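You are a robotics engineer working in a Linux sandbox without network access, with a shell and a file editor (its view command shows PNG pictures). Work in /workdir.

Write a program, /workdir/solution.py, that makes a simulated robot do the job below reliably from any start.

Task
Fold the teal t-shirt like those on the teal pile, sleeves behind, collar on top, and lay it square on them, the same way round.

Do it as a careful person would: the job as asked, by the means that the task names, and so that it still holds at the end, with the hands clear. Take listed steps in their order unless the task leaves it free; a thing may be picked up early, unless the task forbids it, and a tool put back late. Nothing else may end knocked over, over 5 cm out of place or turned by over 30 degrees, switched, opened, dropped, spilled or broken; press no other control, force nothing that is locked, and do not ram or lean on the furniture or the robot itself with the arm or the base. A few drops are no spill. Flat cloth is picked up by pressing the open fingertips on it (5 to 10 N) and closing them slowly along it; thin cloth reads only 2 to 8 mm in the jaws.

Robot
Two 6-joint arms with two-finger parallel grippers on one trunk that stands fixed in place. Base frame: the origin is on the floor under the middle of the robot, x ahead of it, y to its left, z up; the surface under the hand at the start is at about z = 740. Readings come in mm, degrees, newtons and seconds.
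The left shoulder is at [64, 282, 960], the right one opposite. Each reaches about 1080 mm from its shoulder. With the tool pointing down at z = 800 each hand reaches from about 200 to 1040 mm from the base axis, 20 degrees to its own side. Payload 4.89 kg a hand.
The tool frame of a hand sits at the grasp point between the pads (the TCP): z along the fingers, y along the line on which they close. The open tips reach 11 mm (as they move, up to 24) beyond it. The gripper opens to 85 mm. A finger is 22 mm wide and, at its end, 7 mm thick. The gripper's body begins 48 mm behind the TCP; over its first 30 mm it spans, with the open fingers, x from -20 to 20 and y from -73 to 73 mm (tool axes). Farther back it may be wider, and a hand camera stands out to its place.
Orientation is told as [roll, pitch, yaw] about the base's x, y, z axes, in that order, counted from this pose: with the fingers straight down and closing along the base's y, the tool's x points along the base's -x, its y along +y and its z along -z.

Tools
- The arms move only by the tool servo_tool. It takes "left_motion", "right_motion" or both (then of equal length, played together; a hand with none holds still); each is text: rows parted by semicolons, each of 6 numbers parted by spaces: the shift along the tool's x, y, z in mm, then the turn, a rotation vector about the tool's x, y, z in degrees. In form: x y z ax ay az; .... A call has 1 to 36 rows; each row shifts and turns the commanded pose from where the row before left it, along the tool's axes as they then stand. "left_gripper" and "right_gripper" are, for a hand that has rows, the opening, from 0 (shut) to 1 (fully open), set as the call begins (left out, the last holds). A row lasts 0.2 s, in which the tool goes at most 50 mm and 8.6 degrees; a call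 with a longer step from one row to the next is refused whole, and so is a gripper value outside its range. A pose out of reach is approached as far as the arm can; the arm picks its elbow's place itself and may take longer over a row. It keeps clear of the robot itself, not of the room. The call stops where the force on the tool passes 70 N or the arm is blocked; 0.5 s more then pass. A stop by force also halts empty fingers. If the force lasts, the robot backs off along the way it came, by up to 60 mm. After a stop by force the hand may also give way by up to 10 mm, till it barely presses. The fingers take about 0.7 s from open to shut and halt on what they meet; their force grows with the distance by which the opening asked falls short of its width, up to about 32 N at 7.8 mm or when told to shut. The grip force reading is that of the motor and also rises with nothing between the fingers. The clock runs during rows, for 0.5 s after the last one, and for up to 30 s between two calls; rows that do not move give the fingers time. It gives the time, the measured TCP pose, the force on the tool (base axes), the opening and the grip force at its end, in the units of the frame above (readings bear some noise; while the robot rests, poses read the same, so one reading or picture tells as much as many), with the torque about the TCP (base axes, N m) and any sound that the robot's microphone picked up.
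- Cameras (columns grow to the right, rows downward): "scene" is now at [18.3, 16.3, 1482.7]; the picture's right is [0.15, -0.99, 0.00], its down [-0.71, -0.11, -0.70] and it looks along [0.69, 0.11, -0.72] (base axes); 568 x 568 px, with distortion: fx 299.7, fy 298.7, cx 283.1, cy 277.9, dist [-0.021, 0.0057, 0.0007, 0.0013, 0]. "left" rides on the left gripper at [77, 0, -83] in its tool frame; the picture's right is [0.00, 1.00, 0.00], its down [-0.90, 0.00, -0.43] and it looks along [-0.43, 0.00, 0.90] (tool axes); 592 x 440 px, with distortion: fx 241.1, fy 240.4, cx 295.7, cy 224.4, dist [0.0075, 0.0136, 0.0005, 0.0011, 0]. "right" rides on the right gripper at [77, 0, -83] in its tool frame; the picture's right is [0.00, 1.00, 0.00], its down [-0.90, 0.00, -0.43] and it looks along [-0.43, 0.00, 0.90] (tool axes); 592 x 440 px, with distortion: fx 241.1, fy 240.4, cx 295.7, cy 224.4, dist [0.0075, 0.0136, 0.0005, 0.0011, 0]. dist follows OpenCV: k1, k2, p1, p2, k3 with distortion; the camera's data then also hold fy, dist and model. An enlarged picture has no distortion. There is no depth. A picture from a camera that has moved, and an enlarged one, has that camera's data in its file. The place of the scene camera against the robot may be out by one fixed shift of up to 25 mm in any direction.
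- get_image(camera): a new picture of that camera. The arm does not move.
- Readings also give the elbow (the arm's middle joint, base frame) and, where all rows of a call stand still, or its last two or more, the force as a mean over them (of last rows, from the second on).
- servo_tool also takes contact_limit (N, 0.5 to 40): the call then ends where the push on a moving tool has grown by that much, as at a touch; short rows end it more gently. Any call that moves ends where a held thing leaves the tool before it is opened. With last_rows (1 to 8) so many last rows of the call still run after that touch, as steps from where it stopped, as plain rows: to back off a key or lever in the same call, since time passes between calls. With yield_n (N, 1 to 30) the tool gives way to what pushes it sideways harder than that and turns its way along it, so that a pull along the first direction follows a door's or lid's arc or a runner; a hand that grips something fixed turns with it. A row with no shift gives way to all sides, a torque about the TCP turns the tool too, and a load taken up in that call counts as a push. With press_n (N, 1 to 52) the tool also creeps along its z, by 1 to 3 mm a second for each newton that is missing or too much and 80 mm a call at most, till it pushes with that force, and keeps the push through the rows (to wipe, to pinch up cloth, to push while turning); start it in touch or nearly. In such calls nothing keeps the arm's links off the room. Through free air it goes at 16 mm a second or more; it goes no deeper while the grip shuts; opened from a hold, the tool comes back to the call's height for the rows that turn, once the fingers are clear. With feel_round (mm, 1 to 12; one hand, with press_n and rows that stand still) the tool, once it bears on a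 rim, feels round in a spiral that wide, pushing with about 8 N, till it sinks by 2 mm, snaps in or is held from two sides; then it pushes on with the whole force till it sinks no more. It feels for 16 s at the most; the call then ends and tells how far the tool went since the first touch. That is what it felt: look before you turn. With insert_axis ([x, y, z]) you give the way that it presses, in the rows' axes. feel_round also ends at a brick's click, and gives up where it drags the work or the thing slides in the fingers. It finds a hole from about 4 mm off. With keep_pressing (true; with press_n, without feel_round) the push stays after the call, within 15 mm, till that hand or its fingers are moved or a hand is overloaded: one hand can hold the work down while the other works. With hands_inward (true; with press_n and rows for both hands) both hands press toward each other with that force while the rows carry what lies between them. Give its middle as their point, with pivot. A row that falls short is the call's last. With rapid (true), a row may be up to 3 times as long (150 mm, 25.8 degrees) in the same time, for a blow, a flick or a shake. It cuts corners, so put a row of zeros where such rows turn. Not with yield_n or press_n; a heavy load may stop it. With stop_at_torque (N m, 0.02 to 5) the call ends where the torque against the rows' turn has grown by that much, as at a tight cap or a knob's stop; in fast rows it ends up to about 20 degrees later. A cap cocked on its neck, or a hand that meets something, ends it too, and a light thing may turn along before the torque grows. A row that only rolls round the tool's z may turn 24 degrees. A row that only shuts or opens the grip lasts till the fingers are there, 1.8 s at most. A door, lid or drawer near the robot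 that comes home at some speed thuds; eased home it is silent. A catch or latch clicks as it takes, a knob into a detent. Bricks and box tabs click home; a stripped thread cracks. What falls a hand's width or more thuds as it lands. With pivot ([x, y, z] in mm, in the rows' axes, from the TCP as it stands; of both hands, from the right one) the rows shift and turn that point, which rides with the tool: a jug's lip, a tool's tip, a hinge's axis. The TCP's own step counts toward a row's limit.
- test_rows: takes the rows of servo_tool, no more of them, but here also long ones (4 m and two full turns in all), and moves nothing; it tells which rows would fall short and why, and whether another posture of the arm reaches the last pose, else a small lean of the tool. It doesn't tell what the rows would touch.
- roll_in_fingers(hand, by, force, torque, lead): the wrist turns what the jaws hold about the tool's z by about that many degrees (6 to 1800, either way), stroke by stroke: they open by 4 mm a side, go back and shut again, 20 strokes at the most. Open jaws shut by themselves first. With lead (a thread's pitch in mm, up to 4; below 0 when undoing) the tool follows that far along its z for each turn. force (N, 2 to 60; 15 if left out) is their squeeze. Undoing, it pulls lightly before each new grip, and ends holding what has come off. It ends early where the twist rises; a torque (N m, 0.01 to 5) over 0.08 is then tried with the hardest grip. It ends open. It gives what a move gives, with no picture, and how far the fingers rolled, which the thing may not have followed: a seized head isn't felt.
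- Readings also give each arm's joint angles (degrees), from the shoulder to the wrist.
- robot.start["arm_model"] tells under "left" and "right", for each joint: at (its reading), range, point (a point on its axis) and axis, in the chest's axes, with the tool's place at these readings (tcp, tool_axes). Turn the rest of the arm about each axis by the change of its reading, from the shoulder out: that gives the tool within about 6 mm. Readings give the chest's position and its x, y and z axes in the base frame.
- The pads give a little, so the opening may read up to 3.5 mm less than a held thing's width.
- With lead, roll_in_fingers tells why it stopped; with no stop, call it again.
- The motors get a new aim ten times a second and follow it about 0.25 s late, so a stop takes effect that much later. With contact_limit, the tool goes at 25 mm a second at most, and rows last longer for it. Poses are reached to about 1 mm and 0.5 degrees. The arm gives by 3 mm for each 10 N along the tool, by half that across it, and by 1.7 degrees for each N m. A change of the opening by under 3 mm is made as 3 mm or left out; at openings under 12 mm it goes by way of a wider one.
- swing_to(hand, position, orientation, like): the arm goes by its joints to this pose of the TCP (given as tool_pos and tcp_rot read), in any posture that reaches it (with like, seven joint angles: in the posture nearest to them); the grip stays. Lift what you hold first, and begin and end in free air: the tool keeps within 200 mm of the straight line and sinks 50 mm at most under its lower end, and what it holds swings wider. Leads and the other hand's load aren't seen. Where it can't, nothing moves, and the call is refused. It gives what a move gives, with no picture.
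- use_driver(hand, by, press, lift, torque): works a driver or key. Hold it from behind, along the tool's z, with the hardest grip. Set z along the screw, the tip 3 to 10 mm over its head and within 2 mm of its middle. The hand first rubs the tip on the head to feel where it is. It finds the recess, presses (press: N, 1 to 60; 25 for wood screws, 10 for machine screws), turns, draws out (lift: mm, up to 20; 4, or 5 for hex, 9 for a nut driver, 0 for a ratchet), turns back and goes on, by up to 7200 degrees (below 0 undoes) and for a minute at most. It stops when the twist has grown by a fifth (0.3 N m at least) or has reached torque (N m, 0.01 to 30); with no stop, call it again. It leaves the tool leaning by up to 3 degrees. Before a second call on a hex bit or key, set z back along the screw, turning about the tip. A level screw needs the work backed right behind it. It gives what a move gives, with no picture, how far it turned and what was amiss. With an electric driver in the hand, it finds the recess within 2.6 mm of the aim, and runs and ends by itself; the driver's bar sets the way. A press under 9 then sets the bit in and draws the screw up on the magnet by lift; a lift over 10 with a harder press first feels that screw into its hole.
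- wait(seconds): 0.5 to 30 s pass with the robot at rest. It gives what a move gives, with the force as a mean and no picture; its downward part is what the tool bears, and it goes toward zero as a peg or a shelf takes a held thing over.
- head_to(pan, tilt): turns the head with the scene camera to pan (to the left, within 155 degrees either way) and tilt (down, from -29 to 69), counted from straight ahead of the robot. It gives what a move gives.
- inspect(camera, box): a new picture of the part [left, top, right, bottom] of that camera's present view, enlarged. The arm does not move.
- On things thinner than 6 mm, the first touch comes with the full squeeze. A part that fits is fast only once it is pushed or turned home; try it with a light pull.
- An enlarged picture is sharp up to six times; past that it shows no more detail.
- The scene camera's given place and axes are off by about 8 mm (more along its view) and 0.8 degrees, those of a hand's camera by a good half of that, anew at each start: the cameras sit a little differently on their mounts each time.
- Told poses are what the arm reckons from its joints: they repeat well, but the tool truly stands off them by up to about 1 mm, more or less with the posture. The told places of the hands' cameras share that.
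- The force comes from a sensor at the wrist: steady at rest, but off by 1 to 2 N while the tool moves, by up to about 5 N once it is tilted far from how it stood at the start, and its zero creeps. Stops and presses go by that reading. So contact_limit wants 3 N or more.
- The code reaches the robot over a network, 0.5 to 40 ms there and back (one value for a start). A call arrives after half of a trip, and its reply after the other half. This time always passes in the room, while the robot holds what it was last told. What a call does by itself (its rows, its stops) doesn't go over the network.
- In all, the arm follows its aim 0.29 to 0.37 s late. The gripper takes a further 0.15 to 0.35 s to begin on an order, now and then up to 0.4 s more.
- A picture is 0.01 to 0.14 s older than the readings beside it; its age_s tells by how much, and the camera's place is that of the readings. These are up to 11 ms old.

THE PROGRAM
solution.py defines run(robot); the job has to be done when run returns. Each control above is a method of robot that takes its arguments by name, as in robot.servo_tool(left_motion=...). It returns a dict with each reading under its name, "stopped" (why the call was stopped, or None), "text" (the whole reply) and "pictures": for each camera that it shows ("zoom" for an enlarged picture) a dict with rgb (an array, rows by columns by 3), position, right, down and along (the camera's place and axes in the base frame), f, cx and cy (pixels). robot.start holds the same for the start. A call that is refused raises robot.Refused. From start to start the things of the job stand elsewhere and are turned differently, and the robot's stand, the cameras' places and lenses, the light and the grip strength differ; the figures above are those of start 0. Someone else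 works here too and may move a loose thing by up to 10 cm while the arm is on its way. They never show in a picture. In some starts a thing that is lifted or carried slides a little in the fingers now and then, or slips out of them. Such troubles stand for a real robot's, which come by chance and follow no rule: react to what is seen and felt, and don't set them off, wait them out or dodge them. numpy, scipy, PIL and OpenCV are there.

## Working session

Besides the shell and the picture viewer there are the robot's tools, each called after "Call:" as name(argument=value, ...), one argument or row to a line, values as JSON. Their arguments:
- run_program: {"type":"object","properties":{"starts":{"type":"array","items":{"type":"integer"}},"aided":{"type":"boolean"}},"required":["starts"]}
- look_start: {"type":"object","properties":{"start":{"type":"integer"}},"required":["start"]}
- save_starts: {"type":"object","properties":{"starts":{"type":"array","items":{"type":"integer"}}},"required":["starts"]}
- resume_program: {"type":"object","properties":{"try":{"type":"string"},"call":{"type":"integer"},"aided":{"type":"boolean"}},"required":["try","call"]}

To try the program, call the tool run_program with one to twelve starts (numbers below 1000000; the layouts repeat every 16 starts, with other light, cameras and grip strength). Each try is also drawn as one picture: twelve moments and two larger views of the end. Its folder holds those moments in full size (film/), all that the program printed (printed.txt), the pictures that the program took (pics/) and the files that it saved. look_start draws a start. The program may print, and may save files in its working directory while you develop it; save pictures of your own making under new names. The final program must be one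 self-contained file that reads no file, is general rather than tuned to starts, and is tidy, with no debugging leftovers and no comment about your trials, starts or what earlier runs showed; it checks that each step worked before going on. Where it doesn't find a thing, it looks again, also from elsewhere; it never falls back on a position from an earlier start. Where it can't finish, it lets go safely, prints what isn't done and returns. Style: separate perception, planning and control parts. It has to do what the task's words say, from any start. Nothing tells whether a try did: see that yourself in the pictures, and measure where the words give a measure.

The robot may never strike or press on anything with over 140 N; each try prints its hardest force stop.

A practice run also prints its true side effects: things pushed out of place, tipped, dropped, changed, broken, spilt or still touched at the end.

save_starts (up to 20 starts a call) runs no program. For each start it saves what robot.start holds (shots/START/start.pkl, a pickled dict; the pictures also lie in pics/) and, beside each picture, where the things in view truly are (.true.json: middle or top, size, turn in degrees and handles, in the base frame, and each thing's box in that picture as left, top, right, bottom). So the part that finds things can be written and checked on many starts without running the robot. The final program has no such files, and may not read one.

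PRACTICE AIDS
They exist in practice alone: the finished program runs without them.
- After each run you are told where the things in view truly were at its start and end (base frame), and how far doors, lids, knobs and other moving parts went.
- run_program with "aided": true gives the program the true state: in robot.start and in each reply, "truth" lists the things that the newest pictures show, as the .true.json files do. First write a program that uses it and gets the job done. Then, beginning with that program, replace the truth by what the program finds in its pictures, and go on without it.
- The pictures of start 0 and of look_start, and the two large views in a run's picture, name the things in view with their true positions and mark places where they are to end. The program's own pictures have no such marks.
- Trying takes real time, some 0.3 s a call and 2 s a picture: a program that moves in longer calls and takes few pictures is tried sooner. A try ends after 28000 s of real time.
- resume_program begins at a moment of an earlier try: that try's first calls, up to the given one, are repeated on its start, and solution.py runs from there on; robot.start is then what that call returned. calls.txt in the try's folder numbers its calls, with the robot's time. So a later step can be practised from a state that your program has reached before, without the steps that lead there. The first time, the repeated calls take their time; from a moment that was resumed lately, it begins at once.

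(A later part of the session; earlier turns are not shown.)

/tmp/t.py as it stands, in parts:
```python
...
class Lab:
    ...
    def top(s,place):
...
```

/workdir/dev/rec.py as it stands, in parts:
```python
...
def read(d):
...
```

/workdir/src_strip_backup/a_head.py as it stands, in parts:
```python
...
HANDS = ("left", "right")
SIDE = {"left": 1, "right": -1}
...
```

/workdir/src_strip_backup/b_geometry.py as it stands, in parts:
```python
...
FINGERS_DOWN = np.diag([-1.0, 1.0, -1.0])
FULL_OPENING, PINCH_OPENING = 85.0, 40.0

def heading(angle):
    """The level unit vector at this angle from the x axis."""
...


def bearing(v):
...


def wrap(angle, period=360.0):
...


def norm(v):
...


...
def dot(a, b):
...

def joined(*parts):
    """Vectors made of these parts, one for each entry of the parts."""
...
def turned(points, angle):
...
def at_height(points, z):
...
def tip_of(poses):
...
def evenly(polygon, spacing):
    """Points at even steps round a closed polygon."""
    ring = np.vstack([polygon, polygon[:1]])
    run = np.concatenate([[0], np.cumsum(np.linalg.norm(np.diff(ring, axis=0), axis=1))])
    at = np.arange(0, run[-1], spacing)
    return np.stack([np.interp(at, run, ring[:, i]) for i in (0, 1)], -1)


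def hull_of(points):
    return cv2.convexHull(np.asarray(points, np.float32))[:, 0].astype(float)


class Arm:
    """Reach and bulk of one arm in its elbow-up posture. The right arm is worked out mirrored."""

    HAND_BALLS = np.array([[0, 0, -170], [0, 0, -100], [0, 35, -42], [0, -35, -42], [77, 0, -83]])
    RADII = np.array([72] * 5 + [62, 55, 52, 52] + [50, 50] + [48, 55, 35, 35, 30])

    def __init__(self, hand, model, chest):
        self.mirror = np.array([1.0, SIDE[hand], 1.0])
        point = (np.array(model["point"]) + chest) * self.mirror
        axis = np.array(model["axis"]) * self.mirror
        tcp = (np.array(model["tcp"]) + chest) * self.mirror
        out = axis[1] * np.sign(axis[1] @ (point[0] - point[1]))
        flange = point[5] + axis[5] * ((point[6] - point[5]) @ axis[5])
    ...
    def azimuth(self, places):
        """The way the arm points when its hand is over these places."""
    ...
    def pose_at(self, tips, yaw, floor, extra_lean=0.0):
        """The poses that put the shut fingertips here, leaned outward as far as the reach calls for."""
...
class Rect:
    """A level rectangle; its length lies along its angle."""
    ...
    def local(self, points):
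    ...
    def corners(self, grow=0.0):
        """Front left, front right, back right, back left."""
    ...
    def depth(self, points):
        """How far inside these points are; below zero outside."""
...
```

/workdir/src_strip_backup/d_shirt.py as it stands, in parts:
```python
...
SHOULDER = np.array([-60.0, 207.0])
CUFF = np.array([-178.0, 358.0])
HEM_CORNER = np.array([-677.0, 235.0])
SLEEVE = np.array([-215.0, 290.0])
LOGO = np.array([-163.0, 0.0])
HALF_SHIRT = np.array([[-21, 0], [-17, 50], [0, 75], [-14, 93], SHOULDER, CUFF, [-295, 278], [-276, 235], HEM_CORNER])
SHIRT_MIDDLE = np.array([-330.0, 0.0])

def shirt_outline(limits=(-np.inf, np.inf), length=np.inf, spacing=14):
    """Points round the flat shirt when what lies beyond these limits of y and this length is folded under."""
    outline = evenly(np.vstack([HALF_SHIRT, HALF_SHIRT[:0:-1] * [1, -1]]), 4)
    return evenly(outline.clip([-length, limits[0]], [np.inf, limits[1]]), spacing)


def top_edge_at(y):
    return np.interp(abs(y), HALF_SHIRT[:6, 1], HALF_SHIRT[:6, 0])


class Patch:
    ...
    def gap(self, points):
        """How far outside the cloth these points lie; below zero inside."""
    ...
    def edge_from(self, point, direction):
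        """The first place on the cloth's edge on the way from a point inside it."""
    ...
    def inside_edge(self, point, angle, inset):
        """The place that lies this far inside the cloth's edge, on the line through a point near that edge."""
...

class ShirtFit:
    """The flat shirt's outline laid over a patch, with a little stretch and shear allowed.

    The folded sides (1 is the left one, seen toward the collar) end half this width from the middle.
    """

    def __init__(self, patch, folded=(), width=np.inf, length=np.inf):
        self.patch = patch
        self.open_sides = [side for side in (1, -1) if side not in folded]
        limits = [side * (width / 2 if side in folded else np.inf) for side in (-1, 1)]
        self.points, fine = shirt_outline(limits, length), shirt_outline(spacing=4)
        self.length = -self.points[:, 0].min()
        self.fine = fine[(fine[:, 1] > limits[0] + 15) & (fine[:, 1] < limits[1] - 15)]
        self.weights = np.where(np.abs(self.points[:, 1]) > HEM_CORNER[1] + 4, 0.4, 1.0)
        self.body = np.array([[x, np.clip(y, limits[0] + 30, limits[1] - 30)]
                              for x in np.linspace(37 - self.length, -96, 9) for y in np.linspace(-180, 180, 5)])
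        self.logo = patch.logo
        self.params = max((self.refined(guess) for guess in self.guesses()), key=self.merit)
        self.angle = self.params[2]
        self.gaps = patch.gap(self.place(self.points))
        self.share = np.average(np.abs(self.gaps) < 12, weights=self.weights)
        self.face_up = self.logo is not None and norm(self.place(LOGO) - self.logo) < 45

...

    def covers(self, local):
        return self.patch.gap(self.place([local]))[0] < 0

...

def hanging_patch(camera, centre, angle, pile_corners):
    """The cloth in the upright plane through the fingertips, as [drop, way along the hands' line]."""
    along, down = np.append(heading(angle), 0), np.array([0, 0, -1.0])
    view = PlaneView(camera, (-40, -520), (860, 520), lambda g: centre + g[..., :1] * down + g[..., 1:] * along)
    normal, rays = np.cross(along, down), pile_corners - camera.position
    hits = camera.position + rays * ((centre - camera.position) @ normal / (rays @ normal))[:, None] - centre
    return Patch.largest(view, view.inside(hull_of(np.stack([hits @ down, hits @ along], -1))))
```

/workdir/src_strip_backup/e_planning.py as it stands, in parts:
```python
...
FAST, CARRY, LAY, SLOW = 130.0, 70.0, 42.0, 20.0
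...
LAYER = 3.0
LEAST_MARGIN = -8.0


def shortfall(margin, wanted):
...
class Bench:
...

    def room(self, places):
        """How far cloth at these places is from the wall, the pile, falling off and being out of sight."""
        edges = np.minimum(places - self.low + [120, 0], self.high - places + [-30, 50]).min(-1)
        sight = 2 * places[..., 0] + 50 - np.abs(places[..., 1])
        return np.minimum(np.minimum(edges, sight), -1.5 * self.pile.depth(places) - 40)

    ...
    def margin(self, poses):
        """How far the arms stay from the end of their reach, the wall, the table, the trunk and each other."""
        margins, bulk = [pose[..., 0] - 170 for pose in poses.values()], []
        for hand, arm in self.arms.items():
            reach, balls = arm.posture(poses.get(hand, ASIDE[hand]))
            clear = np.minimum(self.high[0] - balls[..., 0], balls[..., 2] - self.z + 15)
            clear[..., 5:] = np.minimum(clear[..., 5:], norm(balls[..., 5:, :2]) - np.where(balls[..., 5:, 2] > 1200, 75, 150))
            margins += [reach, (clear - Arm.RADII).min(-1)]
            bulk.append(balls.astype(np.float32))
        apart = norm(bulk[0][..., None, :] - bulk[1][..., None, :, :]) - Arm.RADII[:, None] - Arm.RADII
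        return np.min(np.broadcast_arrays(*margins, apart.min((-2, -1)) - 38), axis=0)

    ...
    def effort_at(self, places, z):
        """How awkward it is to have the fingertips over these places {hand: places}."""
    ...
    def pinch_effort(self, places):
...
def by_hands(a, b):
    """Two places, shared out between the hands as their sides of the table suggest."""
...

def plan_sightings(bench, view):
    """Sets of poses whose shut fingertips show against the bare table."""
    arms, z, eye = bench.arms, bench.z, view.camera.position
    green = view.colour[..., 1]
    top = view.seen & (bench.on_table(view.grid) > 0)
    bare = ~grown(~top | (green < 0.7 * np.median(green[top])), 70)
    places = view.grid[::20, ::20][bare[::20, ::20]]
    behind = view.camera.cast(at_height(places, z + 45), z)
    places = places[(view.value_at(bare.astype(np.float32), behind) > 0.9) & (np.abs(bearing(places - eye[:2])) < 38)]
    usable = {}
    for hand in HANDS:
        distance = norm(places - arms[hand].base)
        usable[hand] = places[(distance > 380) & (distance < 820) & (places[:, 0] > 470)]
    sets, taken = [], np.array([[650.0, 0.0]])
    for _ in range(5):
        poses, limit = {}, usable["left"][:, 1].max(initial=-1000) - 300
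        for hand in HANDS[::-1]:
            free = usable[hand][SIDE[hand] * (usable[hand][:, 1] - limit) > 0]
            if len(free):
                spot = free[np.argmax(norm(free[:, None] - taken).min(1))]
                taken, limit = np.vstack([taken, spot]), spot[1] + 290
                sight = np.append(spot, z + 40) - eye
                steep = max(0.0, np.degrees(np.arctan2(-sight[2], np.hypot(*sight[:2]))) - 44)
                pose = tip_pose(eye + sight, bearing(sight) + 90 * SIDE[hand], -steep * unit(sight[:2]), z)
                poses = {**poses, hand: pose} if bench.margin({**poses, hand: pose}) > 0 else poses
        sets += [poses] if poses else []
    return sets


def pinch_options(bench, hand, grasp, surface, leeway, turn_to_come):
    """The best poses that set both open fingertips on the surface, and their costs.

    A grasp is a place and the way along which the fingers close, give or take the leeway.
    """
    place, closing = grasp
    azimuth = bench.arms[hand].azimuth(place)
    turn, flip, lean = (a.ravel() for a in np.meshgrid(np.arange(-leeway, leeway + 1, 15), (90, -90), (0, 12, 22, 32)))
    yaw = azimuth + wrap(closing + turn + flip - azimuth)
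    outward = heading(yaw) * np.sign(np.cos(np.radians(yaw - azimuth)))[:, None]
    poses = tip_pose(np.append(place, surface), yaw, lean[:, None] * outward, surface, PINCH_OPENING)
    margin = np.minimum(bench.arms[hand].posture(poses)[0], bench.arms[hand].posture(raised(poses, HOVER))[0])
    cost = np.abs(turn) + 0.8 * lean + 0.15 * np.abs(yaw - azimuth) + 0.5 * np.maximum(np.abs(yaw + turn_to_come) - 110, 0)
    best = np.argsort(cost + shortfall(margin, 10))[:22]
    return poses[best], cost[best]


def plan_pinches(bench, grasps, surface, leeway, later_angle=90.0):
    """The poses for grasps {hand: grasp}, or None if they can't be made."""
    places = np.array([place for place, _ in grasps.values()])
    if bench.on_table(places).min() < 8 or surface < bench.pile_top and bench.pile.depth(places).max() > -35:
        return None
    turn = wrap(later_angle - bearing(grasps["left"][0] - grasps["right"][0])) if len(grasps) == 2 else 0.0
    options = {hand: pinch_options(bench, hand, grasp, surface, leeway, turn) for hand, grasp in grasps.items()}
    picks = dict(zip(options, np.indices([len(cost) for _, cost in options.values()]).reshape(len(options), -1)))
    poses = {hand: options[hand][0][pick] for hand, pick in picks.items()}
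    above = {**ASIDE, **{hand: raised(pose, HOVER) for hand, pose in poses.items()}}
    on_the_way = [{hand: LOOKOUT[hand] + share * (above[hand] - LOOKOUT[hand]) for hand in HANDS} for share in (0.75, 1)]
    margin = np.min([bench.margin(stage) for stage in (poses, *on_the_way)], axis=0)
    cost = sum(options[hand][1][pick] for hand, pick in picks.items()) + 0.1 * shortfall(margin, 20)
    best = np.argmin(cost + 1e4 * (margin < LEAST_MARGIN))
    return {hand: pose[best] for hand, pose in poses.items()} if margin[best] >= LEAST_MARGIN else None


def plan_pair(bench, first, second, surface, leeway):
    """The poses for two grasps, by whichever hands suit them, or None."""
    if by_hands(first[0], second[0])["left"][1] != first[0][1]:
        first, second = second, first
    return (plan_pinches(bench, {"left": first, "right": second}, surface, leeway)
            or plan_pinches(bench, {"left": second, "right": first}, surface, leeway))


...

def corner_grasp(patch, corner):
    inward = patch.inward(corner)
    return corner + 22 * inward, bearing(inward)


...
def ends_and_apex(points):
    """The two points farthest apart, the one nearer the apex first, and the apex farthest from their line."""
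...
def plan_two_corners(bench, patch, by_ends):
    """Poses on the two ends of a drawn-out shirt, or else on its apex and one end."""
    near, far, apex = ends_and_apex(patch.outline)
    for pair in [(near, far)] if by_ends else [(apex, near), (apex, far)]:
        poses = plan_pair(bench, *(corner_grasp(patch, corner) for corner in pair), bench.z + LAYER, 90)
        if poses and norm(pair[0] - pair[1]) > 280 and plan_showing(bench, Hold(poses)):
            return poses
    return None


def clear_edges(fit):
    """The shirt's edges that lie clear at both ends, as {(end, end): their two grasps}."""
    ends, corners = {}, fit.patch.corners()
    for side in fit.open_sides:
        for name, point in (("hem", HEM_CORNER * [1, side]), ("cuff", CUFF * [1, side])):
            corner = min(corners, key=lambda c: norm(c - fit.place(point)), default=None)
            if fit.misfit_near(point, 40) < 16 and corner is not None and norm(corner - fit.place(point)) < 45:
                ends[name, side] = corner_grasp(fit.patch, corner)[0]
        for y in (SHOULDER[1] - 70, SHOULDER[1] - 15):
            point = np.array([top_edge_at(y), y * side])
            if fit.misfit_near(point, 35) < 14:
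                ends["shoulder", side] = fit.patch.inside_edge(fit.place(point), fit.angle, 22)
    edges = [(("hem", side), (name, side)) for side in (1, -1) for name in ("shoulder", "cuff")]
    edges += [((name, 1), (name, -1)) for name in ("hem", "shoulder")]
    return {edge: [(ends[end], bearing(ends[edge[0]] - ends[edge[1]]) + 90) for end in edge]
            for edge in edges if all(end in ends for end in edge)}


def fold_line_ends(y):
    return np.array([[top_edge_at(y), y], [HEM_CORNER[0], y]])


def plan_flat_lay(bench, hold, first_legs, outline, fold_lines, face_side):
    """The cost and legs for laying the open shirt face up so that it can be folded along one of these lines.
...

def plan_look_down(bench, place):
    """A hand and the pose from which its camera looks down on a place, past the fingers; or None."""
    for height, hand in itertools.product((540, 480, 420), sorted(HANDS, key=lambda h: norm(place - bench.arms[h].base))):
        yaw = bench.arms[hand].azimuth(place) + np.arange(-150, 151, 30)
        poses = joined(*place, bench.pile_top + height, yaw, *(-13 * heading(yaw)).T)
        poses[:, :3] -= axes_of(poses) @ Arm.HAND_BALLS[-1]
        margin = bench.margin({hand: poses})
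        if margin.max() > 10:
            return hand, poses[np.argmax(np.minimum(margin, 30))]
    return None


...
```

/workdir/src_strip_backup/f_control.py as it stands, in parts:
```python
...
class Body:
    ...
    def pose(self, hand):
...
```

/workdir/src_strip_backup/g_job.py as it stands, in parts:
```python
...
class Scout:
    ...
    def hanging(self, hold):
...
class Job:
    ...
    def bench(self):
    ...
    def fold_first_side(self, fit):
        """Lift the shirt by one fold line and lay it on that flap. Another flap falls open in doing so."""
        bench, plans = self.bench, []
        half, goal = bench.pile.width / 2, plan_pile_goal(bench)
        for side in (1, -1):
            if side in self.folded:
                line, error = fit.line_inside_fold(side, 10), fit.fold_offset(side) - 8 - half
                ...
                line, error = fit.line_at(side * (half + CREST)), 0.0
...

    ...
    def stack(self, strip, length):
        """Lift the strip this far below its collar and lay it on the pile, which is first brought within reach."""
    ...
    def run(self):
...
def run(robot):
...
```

```bash
cd /workdir; python3 - <<'EOF'
import re
def sub(path,old,new,count=1):
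    s=open(path).read(); assert old in s,(path,old[:60]); open(path,'w').write(s.replace(old,new,count))
def between(path,a,b,new):
    s=open(path).read(); i=s.index(a); j=s.index(b,i) if b else len(s); open(path,'w').write(s[:i]+new+s[j:])

# ---------------- geometry
g='src/b_geometry.py'
sub(g,'FULL_OPENING, PINCH_OPENING = 85.0, 40.0','FULL_OPENING, PINCH_OPENING, DEEP_OPENING = 85.0, 40.0, 60.0')
sub(g,'''def hull_of(points):''','''def blend(at, knots, values):
    """Rows of values, given at the knots, interpolated along straight lines."""
    return np.stack([np.interp(at, knots, column) for column in np.transpose(values)], -1)


def hull_of(points):''')
sub(g,'''    at = np.arange(0, run[-1], spacing)
    return np.stack([np.interp(at, run, ring[:, i]) for i in (0, 1)], -1)''','''    return blend(np.arange(0, run[-1], spacing), run, ring)''')

# ---------------- shirt
d='src/d_shirt.py'
between(d,'def shirt_outline','def top_edge_at','''def shirt_outline(length=np.inf, spacing=14):
    """Points round the flat shirt when what lies beyond this length is folded under."""
    outline = evenly(np.vstack([HALF_SHIRT, HALF_SHIRT[:0:-1] * [1, -1]]), 4)
    return evenly(outline.clip([-length, -np.inf]), spacing)


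''')
between(d,'class ShirtFit:','        self.logo = patch.logo','''class ShirtFit:
    """The outline of the flat shirt, folded across at this length, laid over a patch. It may stretch and shear a little.

    Of its sides, 1 is the left one, seen toward the collar.
    """

    def __init__(self, patch, length=np.inf):
        self.patch = patch
        self.points = shirt_outline(length)
        self.weights = np.where(np.abs(self.points[:, 1]) > HEM_CORNER[1] + 4, 0.4, 1.0)
        self.body = np.array([[x, y] for x in np.linspace(self.points[:, 0].min() + 37, -96, 9) for y in np.linspace(-180, 180, 5)])
''')
between(d,'    def covers(self, local):','def hanging_patch','''    def free_sleeves(self):
        """The sides whose sleeves stand out, and so lie neither on the body nor under it."""
        return [side for side in (1, -1) if self.patch.gap(self.place(joined([-120, -160, -200], side * 268))).min() < 0]

    def collar(self):
        """The middle between the collar's points, found from the cloth's edge round the neck alone."""
        points = shirt_outline(spacing=4)
        points, rough = points[norm(points) < 175], self.place([0, 0])

        def misses(shift):
            edge = self.patch.gap(rough + shift[:2] + turned(points, self.angle + shift[2]))
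            return np.concatenate([edge, shift * [0.1, 0.1, 0.5]])

        tries = [optimize.least_squares(misses, [*(side * heading(self.angle + 90)), 0.0], loss="soft_l1", f_scale=4.0,
                                        max_nfev=15) for side in (-24, 0, 24)]
        return rough + min(tries, key=lambda found: found.cost).x[:2]


class HalvedShirt:
    """The shirt folded across, measured in a frame that runs from the middle of its crease to its collar."""

    def __init__(self, fit):
        self.patch, collar = fit.patch, fit.collar()
        crease = fit.patch.edge_from(fit.place([-250, 0]), heading(fit.angle + 180))
        ends = [fit.patch.edge_from(crease + 35 * heading(fit.angle), heading(fit.angle + 90 * side)) for side in (1, -1)]
        self.frame = Rect(collar, bearing(collar - np.mean(ends, axis=0)), 0, 0)
        self.width = norm(ends[0] - ends[1])

    def length_at(self, y):
        edge = [self.patch.edge_from(self.frame.place([-250, y + step]), heading(self.frame.angle + 180)) for step in (-20, 0, 20)]
        return -np.median(self.frame.local(edge)[:, 0])

    def flaws(self, length, width):
        """How far the shirt is from giving a clean packet of this size, in mm."""
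        lengths = np.array([self.length_at(side * width / 2) for side in (1, -1)])
        outline = self.frame.local(self.patch.outline)
        return {"too long": lengths.max() - length, "too short": length - lengths.min(), "askew": 0.7 * np.ptp(lengths),
                "gathered": (2 * HEM_CORNER[1] - self.width) / 2.5,
                "hem out": outline[np.abs(outline[:, 1]) < SHOULDER[1], 0].max() + 5}


def stack_flaws(pile, bare, loaded):
    """How far the shirt on the pile is from lying square on it, in mm, from like views before and after."""
    if bare is None or loaded is None or loaded.logo is None:
        return {"not lying flat with its print up": np.inf}
    below, above = pile.local(bare.outline), pile.local(loaded.outline)
    middle = [below[:, 0].max() + LOGO[0], (below[:, 1].min() + below[:, 1].max()) / 2]
    return {"sticking out": max(*(above.max(0) - below.max(0)), *(below.min(0) - above.min(0))),
            "off the middle": np.abs(pile.local(loaded.logo) - middle).max()}


''')
sub(d,'SLEEVE = np.array([-215.0, 290.0])\n','')

# ---------------- planning
e='src/e_planning.py'
sub(e,'LEAST_MARGIN = -8.0\n','LEAST_MARGIN = -8.0\nLEANS = np.vstack([[0, 0], 14 * heading(np.arange(0, 360, 60)), 28 * heading(np.arange(30, 360, 60))])\n')
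sub(e,'''    def room(self, places):
        """How far cloth at these places is from the wall, the pile, falling off and being out of sight."""
        edges = np.minimum(places - self.low + [120, 0], self.high - places + [-30, 50]).min(-1)''','''    def room(self, places, overhang):
        """How far cloth at these places is from the wall, the pile, hanging over too far and being out of sight."""
        edges = np.minimum(places - self.low + [overhang, 0], self.high - places - [30, 0]).min(-1)''')
sub(e,'''            bulk.append(balls.astype(np.float32))
        apart = norm(bulk[0][..., None, :] - bulk[1][..., None, :, :]) - Arm.RADII[:, None] - Arm.RADII
''','''            bulk.append(np.moveaxis(balls, -1, 0).astype(np.float32))
        apart = np.sqrt(sum((a[..., None] - b[..., None, :]) ** 2 for a, b in zip(*bulk))) - (Arm.RADII[:, None] + Arm.RADII)
''')
sub(g,'RADII = np.array([72] * 5 + [62, 55, 52, 52] + [50, 50] + [48, 55, 35, 35, 30])','RADII = np.float32([72] * 5 + [62, 55, 52, 52] + [50, 50] + [48, 55, 35, 35, 30])')
sub(e,'def pinch_options(bench, hand, grasp, surface, leeway, turn_to_come):','def pinch_options(bench, hand, grasp, surface, leeway, turn_to_come, opening):')
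sub(e,'outward, surface, PINCH_OPENING)','outward, surface, opening)')
sub(e,'0.5 * np.maximum(np.abs(yaw + turn_to_come) - 110, 0)','np.maximum(np.abs(yaw + turn_to_come) - 110, 0)')
sub(e,'def plan_pinches(bench, grasps, surface, leeway, later_angle=90.0):','def plan_pinches(bench, grasps, surface, leeway, later_angle=90.0, opening=PINCH_OPENING):')
sub(e,'''    turn = wrap(later_angle - bearing(grasps["left"][0] - grasps["right"][0])) if len(grasps) == 2 else 0.0
    options = {hand: pinch_options(bench, hand, grasp, surface, leeway, turn) for hand, grasp in grasps.items()}''','''    turn = later_angle - line_angle(grasps["left"][0], grasps["right"][0]) if len(grasps) == 2 else 0.0
    options = {hand: pinch_options(bench, hand, grasp, surface, leeway, turn, opening) for hand, grasp in grasps.items()}''')
sub(e,'''def plan_sightings(bench, view):''','''def line_angle(left, right):
    """The angle of the line from the right hand to the left one, within half a turn of their lying side by side."""
    return 90 + wrap(bearing(left - right) - 90)


def plan_sightings(bench, view):''')
between(e,'def plan_pair(','def corner_grasp','''def plan_pairs(bench, first, second, leeway):
    """The poses for two grasps on the table, first by the hands that suit them and then the other way round."""
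    if by_hands(first[0], second[0])["left"][1] != first[0][1]:
        first, second = second, first
    plans = (plan_pinches(bench, dict(zip(HANDS, pair)), bench.z + LAYER, leeway) for pair in ((first, second), (second, first)))
    return filter(None, plans)


def cheapest_walk(costs, states, stiffness):
    """One of the states for each row of costs, such that these costs and the changes of state sum up to least."""
    changes = stiffness * norm(states[:, None] - states) ** 2
    totals = list(itertools.accumulate(costs, lambda total, cost: (total + changes).min(1) + cost))
    picks = [totals.pop().argmin()]
    while totals:
        picks.append((totals.pop() + changes[picks[-1]]).argmin())
    return states[picks[::-1]]


class Hold:
    """How the hands hold the cloth: a span apart on a line, each turned by its twist against that line.

    A station is [x, y, z, the line's angle, slack]: the hands are that much closer than the span.
    The legs of a hold are (mm a row, station).
    """

    def __init__(self, poses, stretch=0.0, station=None):
        tips = np.array([tip_of(poses[hand]) for hand in HANDS if hand in poses])
        angle = line_angle(*tips) if len(tips) == 2 else 90.0
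        self.twist = {hand: pose[3] - angle for hand, pose in poses.items()}
        self.span = norm((tips[0] - tips[-1])[:2]) + stretch
        self.station = np.array([*tips.mean(0), angle, 0.0]) if station is None else station

    def places(self, stations):
        half = np.maximum(self.span - stations[..., 4:], 0) / 2 * (len(self.twist) - 1) * heading(stations[..., 3])
        return {hand: stations[..., :2] + SIDE[hand] * half for hand in self.twist}

    def poses(self, bench, stations, leans=(0.0, 0.0)):
        poses = {}
        for hand, place in self.places(stations).items():
            arm = bench.arms[hand]
            yaw = stations[..., 3] + self.twist[hand] if len(self.twist) == 2 else arm.azimuth(place)
            poses[hand] = arm.pose_at(at_height(place, stations[..., 2]), yaw, bench.z + 5, leans[HANDS.index(hand)])
        return poses

    def efforts(self, bench, stations):
        """How awkward these stations are with each pair of further leans."""
        effort = bench.effort(self.poses(bench, stations[..., None, None, :], (LEANS[:, None], LEANS)))
        return (effort + np.zeros((len(LEANS), len(LEANS)))).reshape(*stations.shape[:-1], -1)

    def hung(self, points):
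        """Where places on the table come to hang, as [drop, way along the line], and the side on which most lie."""
        along, across = turned(points - self.station[:2], -self.station[3]).T
        return joined(np.abs(across), along), int(np.sign(across.mean()))

    def extent(self, change):
        return norm(change[..., :3]) + np.radians(np.abs(change[..., 3])) * self.span / 2 + np.abs(change[..., 4]) / 2

    def path(self, bench, legs, least=LEAST_MARGIN):
        """The path through these legs, eased at their ends, the hands leaning to keep the arms apart; or None."""
        knots = np.array([self.station] + [end for _, end in legs])
        extents, numbers = self.extent(np.diff(knots, axis=0)), np.arange(len(knots))

        def shares(spacings):
            return np.concatenate([i + np.linspace(0, 1, int(count) + 2)[1:] for i, count in enumerate(extents / spacings)])

        steps = np.array([step for step, _ in legs])
        keys, rows = np.append(0, shares(100.0)), shares(steps)
        rows -= np.sin(2 * np.pi * rows) / (4 * np.pi)
        pairs = np.reshape(list(itertools.product(LEANS, LEANS)), (-1, 4))
        leans = blend(rows, keys, cheapest_walk(self.efforts(bench, blend(keys, numbers, knots)), pairs, 1.0))
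        poses = self.poses(bench, blend(rows, numbers, knots), (leans[:, :2], leans[:, 2:]))
        if bench.margin(poses).min() < least:
            return None
        return [(1.7 * steps[int(share - 1e-6)], dict(zip(poses, row))) for share, *row in zip(rows, *poses.values())]

    def route(self, bench, legs, least=LEAST_MARGIN):
        """These legs, after one that lifts the cloth by way of the handiest station if that is needed; or None."""
        start, goal = self.station, legs[0][1]
        if start[2] > goal[2] - 100 and self.path(bench, legs, least):
            return legs
        hub = np.array([620, np.clip(bench.middle()[1], -150, 150), 0, 90, 0])
        ways = [start + 0.1 * (goal - start), (start + goal) / 2, hub]
        vias = np.array([[*place[:2], start[2] + rise * (goal[2] - start[2]), turn[3], goal[4]]
                         for place, turn, rise in itertools.product(ways, ways, (0.3, 0.65, 0.95))])
        passed = np.stack([(start + vias) / 2, vias, (2 * vias + goal) / 3, (vias + 2 * goal) / 3])
        cost = self.efforts(bench, passed).min(-1).sum(0) + self.extent(vias - start) + self.extent(goal - vias)
        for via in vias[np.argsort(cost + 0.7 * (goal[2] - vias[:, 2]))[:2]]:
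            if self.path(bench, [(CARRY, via)] + legs, least):
                return [(CARRY, via)] + legs
        return None


@dataclass
class Laying:
    """A way to lay hanging cloth down so that it trails from the hands."""

    drag: float
    step: float
    slack: float
    overhang: float
    heaped: float = 0.0

    def legs(self, centre, angle, trail, length, surface):
        """The lowest part is let down in a heap, the rest is laid and dragged a little, and then the tension is eased."""
        def station(place, height, slack=0.0):
            return joined(*np.moveaxis(place, -1, 0), surface + height, angle, slack)

        start, carry = centre + trail * (length - self.heaped + self.drag), 1.5 * self.step
        return [(carry, station(start, length + 50)), (SLOW + self.heaped / 5, station(start, length - self.heaped + 8)),
                (self.step, station(centre, 10)), (SLOW, station(centre, 10, self.slack))]


def plan_lay(bench, hold, outline, sides, later_cost, laying):
    """The cost of the best place to lay the hanging cloth, and the legs that do it; None if there is none.

    The outline is given as [drop, way along the hands' line]. Of the sides {side: cost}, 1 brings
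    the face that looks at the robot to the top. later_cost tells what a place means for the next steps.
    """
    length, two = outline[:, 0].max(), len(hold.twist) == 2
    x, y, angle, side = (a.ravel() for a in np.meshgrid(
        np.arange(bench.low[0] + 25, bench.high[0] - 40, 32), np.arange(max(bench.low[1], -600), min(bench.high[1], 800), 32),
        np.arange(-10, 191, 10) if two else np.arange(0, 360, 15), list(sides)))
    centre, along, trail = joined(x, y), heading(angle), heading(angle + 90 * side)
    line = angle if two else np.full(len(angle), 90.0)
    (_, above), _, (_, end), _ = laying.legs(centre, line, trail, length, bench.z)
    possible = np.ones(len(centre), bool)
    for stations in (above, end):
        for hand, place in hold.places(stations).items():
            possible &= (norm(place - bench.arms[hand].base) < 1080) & (place[:, 0] > 170)
    for place in hold.places(end).values():
        possible &= (bench.on_table(place) > 15) & (bench.pile.depth(place) < -55)

    def placing(picks):
        return lambda point: centre[picks] + min(point[0], length - laying.heaped) * trail[picks] + point[1] * along[picks]

    picks = np.flatnonzero(possible)
    rim = np.array([placing(picks)(point) for point in evenly(hull_of(outline), 110)])
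    room = bench.room(rim, laying.overhang).min(0)
    cost = 2 * shortfall(room, 15) + 0.4 * shortfall(bench.on_table(rim), 0).mean(0)
    cost += 0.003 * norm(rim.mean(0) - bench.middle()) ** 2 + np.where(side[picks] > 0, sides.get(1, 0), sides.get(-1, 0))
    picks, cost = picks[room > -50], cost[room > -50]
    for most, more in ((4000, lambda i: 0.5 * bench.effort(hold.poses(bench, end[i]))),
                       (2500, lambda i: 2 * shortfall(bench.margin(hold.poses(bench, above[i])), 15)),
                       (1500, lambda i: later_cost(placing(i))),
                       (60, lambda i: hold.efforts(bench, np.stack([above[i], end[i]])).min(-1).T @ [0.3, 0.5])):
        best = np.argsort(cost)[:most]
        picks, cost = picks[best], cost[best] + (more(picks[best]) if len(best) else 0)
    for i in np.argsort(cost)[np.unique(np.geomspace(1, max(len(cost), 1), 8).astype(int) - 1)[:len(cost)]]:
        legs = hold.route(bench, laying.legs(centre[picks[i]], line[picks[i]], trail[picks[i]], length, bench.z), 0.0)
        if legs:
            return cost[i], legs
    return None


# ----------------------------------------------------------------------------------------
# Planning: spreading the shirt
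# ----------------------------------------------------------------------------------------

WRONG_FACE_COST = 15000.0


def plan_loose_lay(bench, hold, outline, sides, later_cost):
    """Like plan_lay, but where the cloth is too long for the room, its lowest part is left in a heap."""
    plans = []
    for heaped, cost in ((0, 0), (70, 5000), (180, 20000), (350, 80000)):
        if not plans or min(plan[0] for plan in plans) > cost:
            laying = Laying(45, LAY * 1.2, 10, 110, heaped) if len(hold.twist) == 2 else Laying(45, CARRY, 0, -20, heaped)
            plan = plan_lay(bench, hold, outline, sides, later_cost, laying)
            plans += [(plan[0] + cost, plan[1])] if plan else []
    return min(plans, key=lambda plan: plan[0], default=None)


''')
sub(e,'''        poses = plan_pair(bench, *(corner_grasp(patch, corner) for corner in pair), bench.z + LAYER, 90)
        if poses and norm(pair[0] - pair[1]) > 280 and plan_showing(bench, Hold(poses)):
            return poses
''','''        for poses in plan_pairs(bench, *(corner_grasp(patch, corner) for corner in pair), 90):
            if norm(pair[0] - pair[1]) > 280 and plan_showing(bench, Hold(poses)):
                return poses
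''')
sub(e,'for side in fit.open_sides:','for side in (1, -1):')
between(e,'def fold_line_ends','def plan_look_down','''def plan_flat_lay(bench, hold, outline, marks, face_side):
    """The cost and legs for laying the open shirt face up, so that it can be folded across.

    The marks are the two ends of that fold and the collar. The fold is handiest with the collar ahead.
    """
    def later_cost(place):
        first, second, collar = (place(mark.clip([0, -np.inf])) for mark in marks)
        hands = by_hands(first, second)
        behind = dot(turned(hands["left"] - hands["right"], 90), collar - first) > 0
        return bench.pinch_effort(hands) + 0.2 * bench.effort_at(hands, bench.z + 150) + 1500 * behind

    return plan_loose_lay(bench, hold, outline, {face_side: 0.0, -face_side: WRONG_FACE_COST}, later_cost)


def fold_marks(fit):
    return fit.place([[SHIRT_MIDDLE[0], side * SHOULDER[1]] for side in (1, -1)] + [[0, 0]])


def plan_edge(bench, fit, penalties):
    """The edge by which the shirt is best lifted and laid flat, and the poses for it; None if there is none."""
    plans = []
    for edge, grasps in clear_edges(fit).items():
        name = f"{edge[0][0]} and {edge[1][0]}"
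        for poses in plan_pairs(bench, *grasps, 90):
            hold = Hold(poses)
            outline, body_side = hold.hung(fit.place(shirt_outline()))
            legs = plan_showing(bench, hold)
            plan = legs and plan_flat_lay(bench, Hold(poses, 20, legs[-1][1]), outline, hold.hung(fold_marks(fit))[0],
                                          body_side if fit.face_up else -body_side)
            plans += [(plan[0] + penalties.get(name, 0), name, poses)] if plan else []
    return min(plans, key=lambda plan: plan[0])[1:] if plans else None


def plan_showing(bench, hold):
    """The legs that lift the cloth and let it hang free before the camera, with room to stretch it; or None."""
    height, y = 710 if len(hold.twist) == 2 else 790, np.clip(bench.middle()[1], -200, 200)
    for x in (680, 590, 500):
        shown = np.array([x, y, bench.z + height, 90, 30])
        legs = hold.route(bench, [(CARRY * 1.2, shown), (FAST, shown - [0, 0, 0, 0, 150])])
        if legs:
            return legs[:-1]
    return None


def plan_spreading_lay(bench, hold, hanging):
    """The legs that lay the shown cloth down so that the grasps that come next are within reach, or None."""
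    outline = hanging.outline[::4].clip([0, -np.inf])
    length = outline[:, 0].max()
    if len(hold.twist) == 1:
        outline = np.array([[0, 0], [150, 110], [length, 90], [length, -90], [150, -110]])
        pair, sides = [[20, 0], [length - 20, 0]], {1: 0.0}
    else:
        fit = ShirtFit(hanging)
        if fit.share > 0.4 and hanging.area > 200000:
            plan = plan_flat_lay(bench, hold, outline, fold_marks(fit), -1 if hanging.logo is None else 1)
            return plan and plan[1]
        near, _, apex = ends_and_apex(outline)
        pair, sides = (apex, near), {1: 0.0, -1: 0.0}
    plan = plan_loose_lay(bench, hold, outline, sides, lambda place: bench.pinch_effort(by_hands(*map(place, pair))))
    return plan and plan[1]


# ----------------------------------------------------------------------------------------
# Planning: folding and stacking
# ----------------------------------------------------------------------------------------
# The shirt is first folded across, its hem under its shoulders. It is then lifted by one lengthwise
# fold line, so that both flaps hang down and can't swing out. On the pile the far flap is laid first,
# and the body back over it and over the near flap.

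STRETCH = 40.0
COLLAR_POINTS = 14.0
CREASE_BULGE = 14.0
COLLAR_INSET, CREASE_INSET = 74.0, 24.0


@dataclass
class Stacking:
    """A way to lay the halved shirt on the pile at this place: by the fold line on this side, this hand at the collar."""

    pile: Rect
    side: int
    collar_hand: str
    cost: float = 0.0

    @property
    def angle(self):
        return self.pile.angle + (0 if self.collar_hand == "left" else 180)

    def shared(self, collar_end, crease_end):
        return {hand: collar_end if hand == self.collar_hand else crease_end for hand in HANDS}

    def fold_line(self, length):
        """Where the hands take a halved shirt of this length, in its own frame."""
        return joined([-COLLAR_INSET, CREASE_INSET - length], self.side * (self.pile.width / 2 + 7))

    def legs(self, top):
        """The cloth lags behind the hands where they turn, and the fold stands out beyond them where they end."""
        def station(across, height, slack=0.0):
            along = (COLLAR_POINTS + CREASE_INSET - COLLAR_INSET) / 2 + 3
            return np.array([*self.pile.place([along, self.side * across]), top + height, self.angle, slack])

        half = self.pile.width / 2
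        drop, turn = CUFF[1] + half + 5, (-half - 28, 2 * half + 10)
        above = (CARRY, station(turn[0] + drop - turn[1], drop + 40))
        return [above, above, above, (30, station(turn[0] + drop - turn[1], drop)), (30, station(*turn)),
                (30, station(half - 13, 16)), (SLOW, station(half - 13, 16, 25))]


def plan_stackings(bench):
    """The ways to lay the shirt on the pile, each with the pile pushed as far as both hands need; the best first."""
    pile, ways = bench.pile, []
    inward = pile.angle - 90 * np.sign(pile.centre[1]) + np.arange(-30, 31, 15)
    shifts = np.vstack([[0, 0], (np.arange(40, 450, 30)[:, None, None] * heading(inward)).reshape(-1, 2)])
    on_table = bench.on_table(pile.corners()[:, None] + shifts).min(0)
    shifts = shifts[on_table >= min(5, on_table[0])]
    for side, collar_hand in itertools.product((1, -1), HANDS):
        way = Stacking(pile, side, collar_hand)
        ends = way.shared(*(np.array([*place, 0, 0, 0, 0]) for place in pile.place(way.fold_line(pile.length + 40))))
        hold, (above, *_, turn, end, _) = Hold(ends), (station for _, station in way.legs(bench.pile_top))
        stations = np.array([above, turn, end])[:, None] + joined(*shifts.T, 0, 0, 0)
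        cost = hold.efforts(bench, stations).min(-1).sum(0) + 18 * norm(shifts) + 600 * shifts.any(1)
        goal = Rect(pile.centre + shifts[cost.argmin()], pile.angle, pile.length, pile.width)
        ways.append(Stacking(goal, side, collar_hand, cost.min()))
    return sorted(ways, key=lambda way: way.cost)


def plan_clearing(bench):
    """A place for the pile that leaves the table before the robot free to work on."""
    away = -np.sign(bench.middle()[1] - bench.pile.centre[1])
    ys = away * bench.pile.corners()[:, 1]
    room = max(away * bench.low[1], away * bench.high[1]) - ys.max() - 15
    return bench.pile.centre + [0, away * np.clip(150 - ys.min(), 0, max(room, 0)) * (ys.min() < 70)]


def plan_halving(bench, fit, length, ways):
    """The poses and legs that lift the shirt this far below its collar and lay it down on its hem, handy for one of the ways."""
    ends = [(fit.patch.inside_edge(fit.place([-length, side * HEM_CORNER[1]]), fit.angle + 90 * side, 22), fit.angle)
            for side in (1, -1)]
    plans = []
    for poses in plan_pairs(bench, *ends, 15):
        hold = Hold(poses, STRETCH)
        outline, rim, *lines = (hold.hung(fit.place(points))[0] for points in (
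            shirt_outline(length), evenly(hull_of(shirt_outline(length)), 130), *(way.fold_line(length) for way in ways)))

        def later_cost(place, rim=rim, lines=lines):
            costs, placed = [], np.array([place(point) for point in rim])
            for way, line in zip(ways, lines):
                hands = way.shared(*map(place, line))
                turn = np.abs(line_angle(*hands.values()) - way.angle)
                costs.append(way.cost + bench.pinch_effort(hands) + 0.1 * turn ** 2 + 4 * shortfall(-turn, -115)
                             + 3 * shortfall(-way.pile.depth(placed).max(0), 45))
            return np.min(costs, axis=0)

        sides = {hold.hung(fit.place([LOGO]))[1]: 0.0}
        plan = plan_lay(bench, hold, outline, sides, later_cost, Laying(35, LAY, STRETCH, 90))
        plans += [(*plan, poses)] if plan else []
    return min(plans, key=lambda plan: plan[0])[:0:-1] if plans else None


def plan_stack(bench, halved, way):
    """The poses and legs that take the halved shirt by a fold line and lay it on the pile in this way, or None."""
    line = way.fold_line(halved.length_at(way.side * way.pile.width / 2))
    grasps = way.shared(*((place, halved.frame.angle + 90) for place in halved.frame.place(line)))
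    poses = plan_pinches(bench, grasps, bench.z + 2 * LAYER, 0, way.angle, DEEP_OPENING)
    if poses is None:
        return None
    hold = Hold(poses, STRETCH / 2)
    legs = all(abs(way.angle + twist) < 90 for twist in hold.twist.values()) and hold.route(bench, way.legs(bench.pile_top), 0.0)
    return (poses, legs) if legs else None


''')
EOF
grep -n "def plan_one_corner" -A22 src/e_planning.py | sed -n 1,24p
```

```text
324:def plan_one_corner(bench, patch, surface, skip):
325-    """One hand's pose on a part of the cloth that stands out and is not known only as a high part's shadow."""
326-    def merit(corner):
327-        facing = -patch.inward(corner) @ unit(corner - patch.view.camera.position[:2])
328-        heaped = patch.area < 90000 and np.ptp(patch.outline, axis=0).max() < 450
329-        return norm(corner - patch.centre) - (300 * max(facing, 0) if heaped else 0)
330-
331-    found = []
332-    for corner in [*sorted(patch.corners(), key=merit, reverse=True), *patch.outline[::25]]:
333-        grasp = corner_grasp(patch, corner)
334-        hands = sorted(HANDS, key=lambda hand: norm(grasp[0] - bench.arms[hand].base))
335-        poses = next(filter(None, (plan_pinches(bench, {hand: grasp}, surface, 90) for hand in hands)), None)
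336-        found += [poses] if poses else []
337-        if len(found) > skip:
338-            break
339-    return found[-1] if found else None
340-
341-
342-def ends_and_apex(points):
343-    """The two points farthest apart, the one nearer the apex first, and the apex farthest from their line."""
344-    hull = hull_of(points)
345-    apart = norm(hull[:, None] - hull)
346-    a, b = hull[list(np.unravel_index(apart.argmax(), apart.shape))]
```

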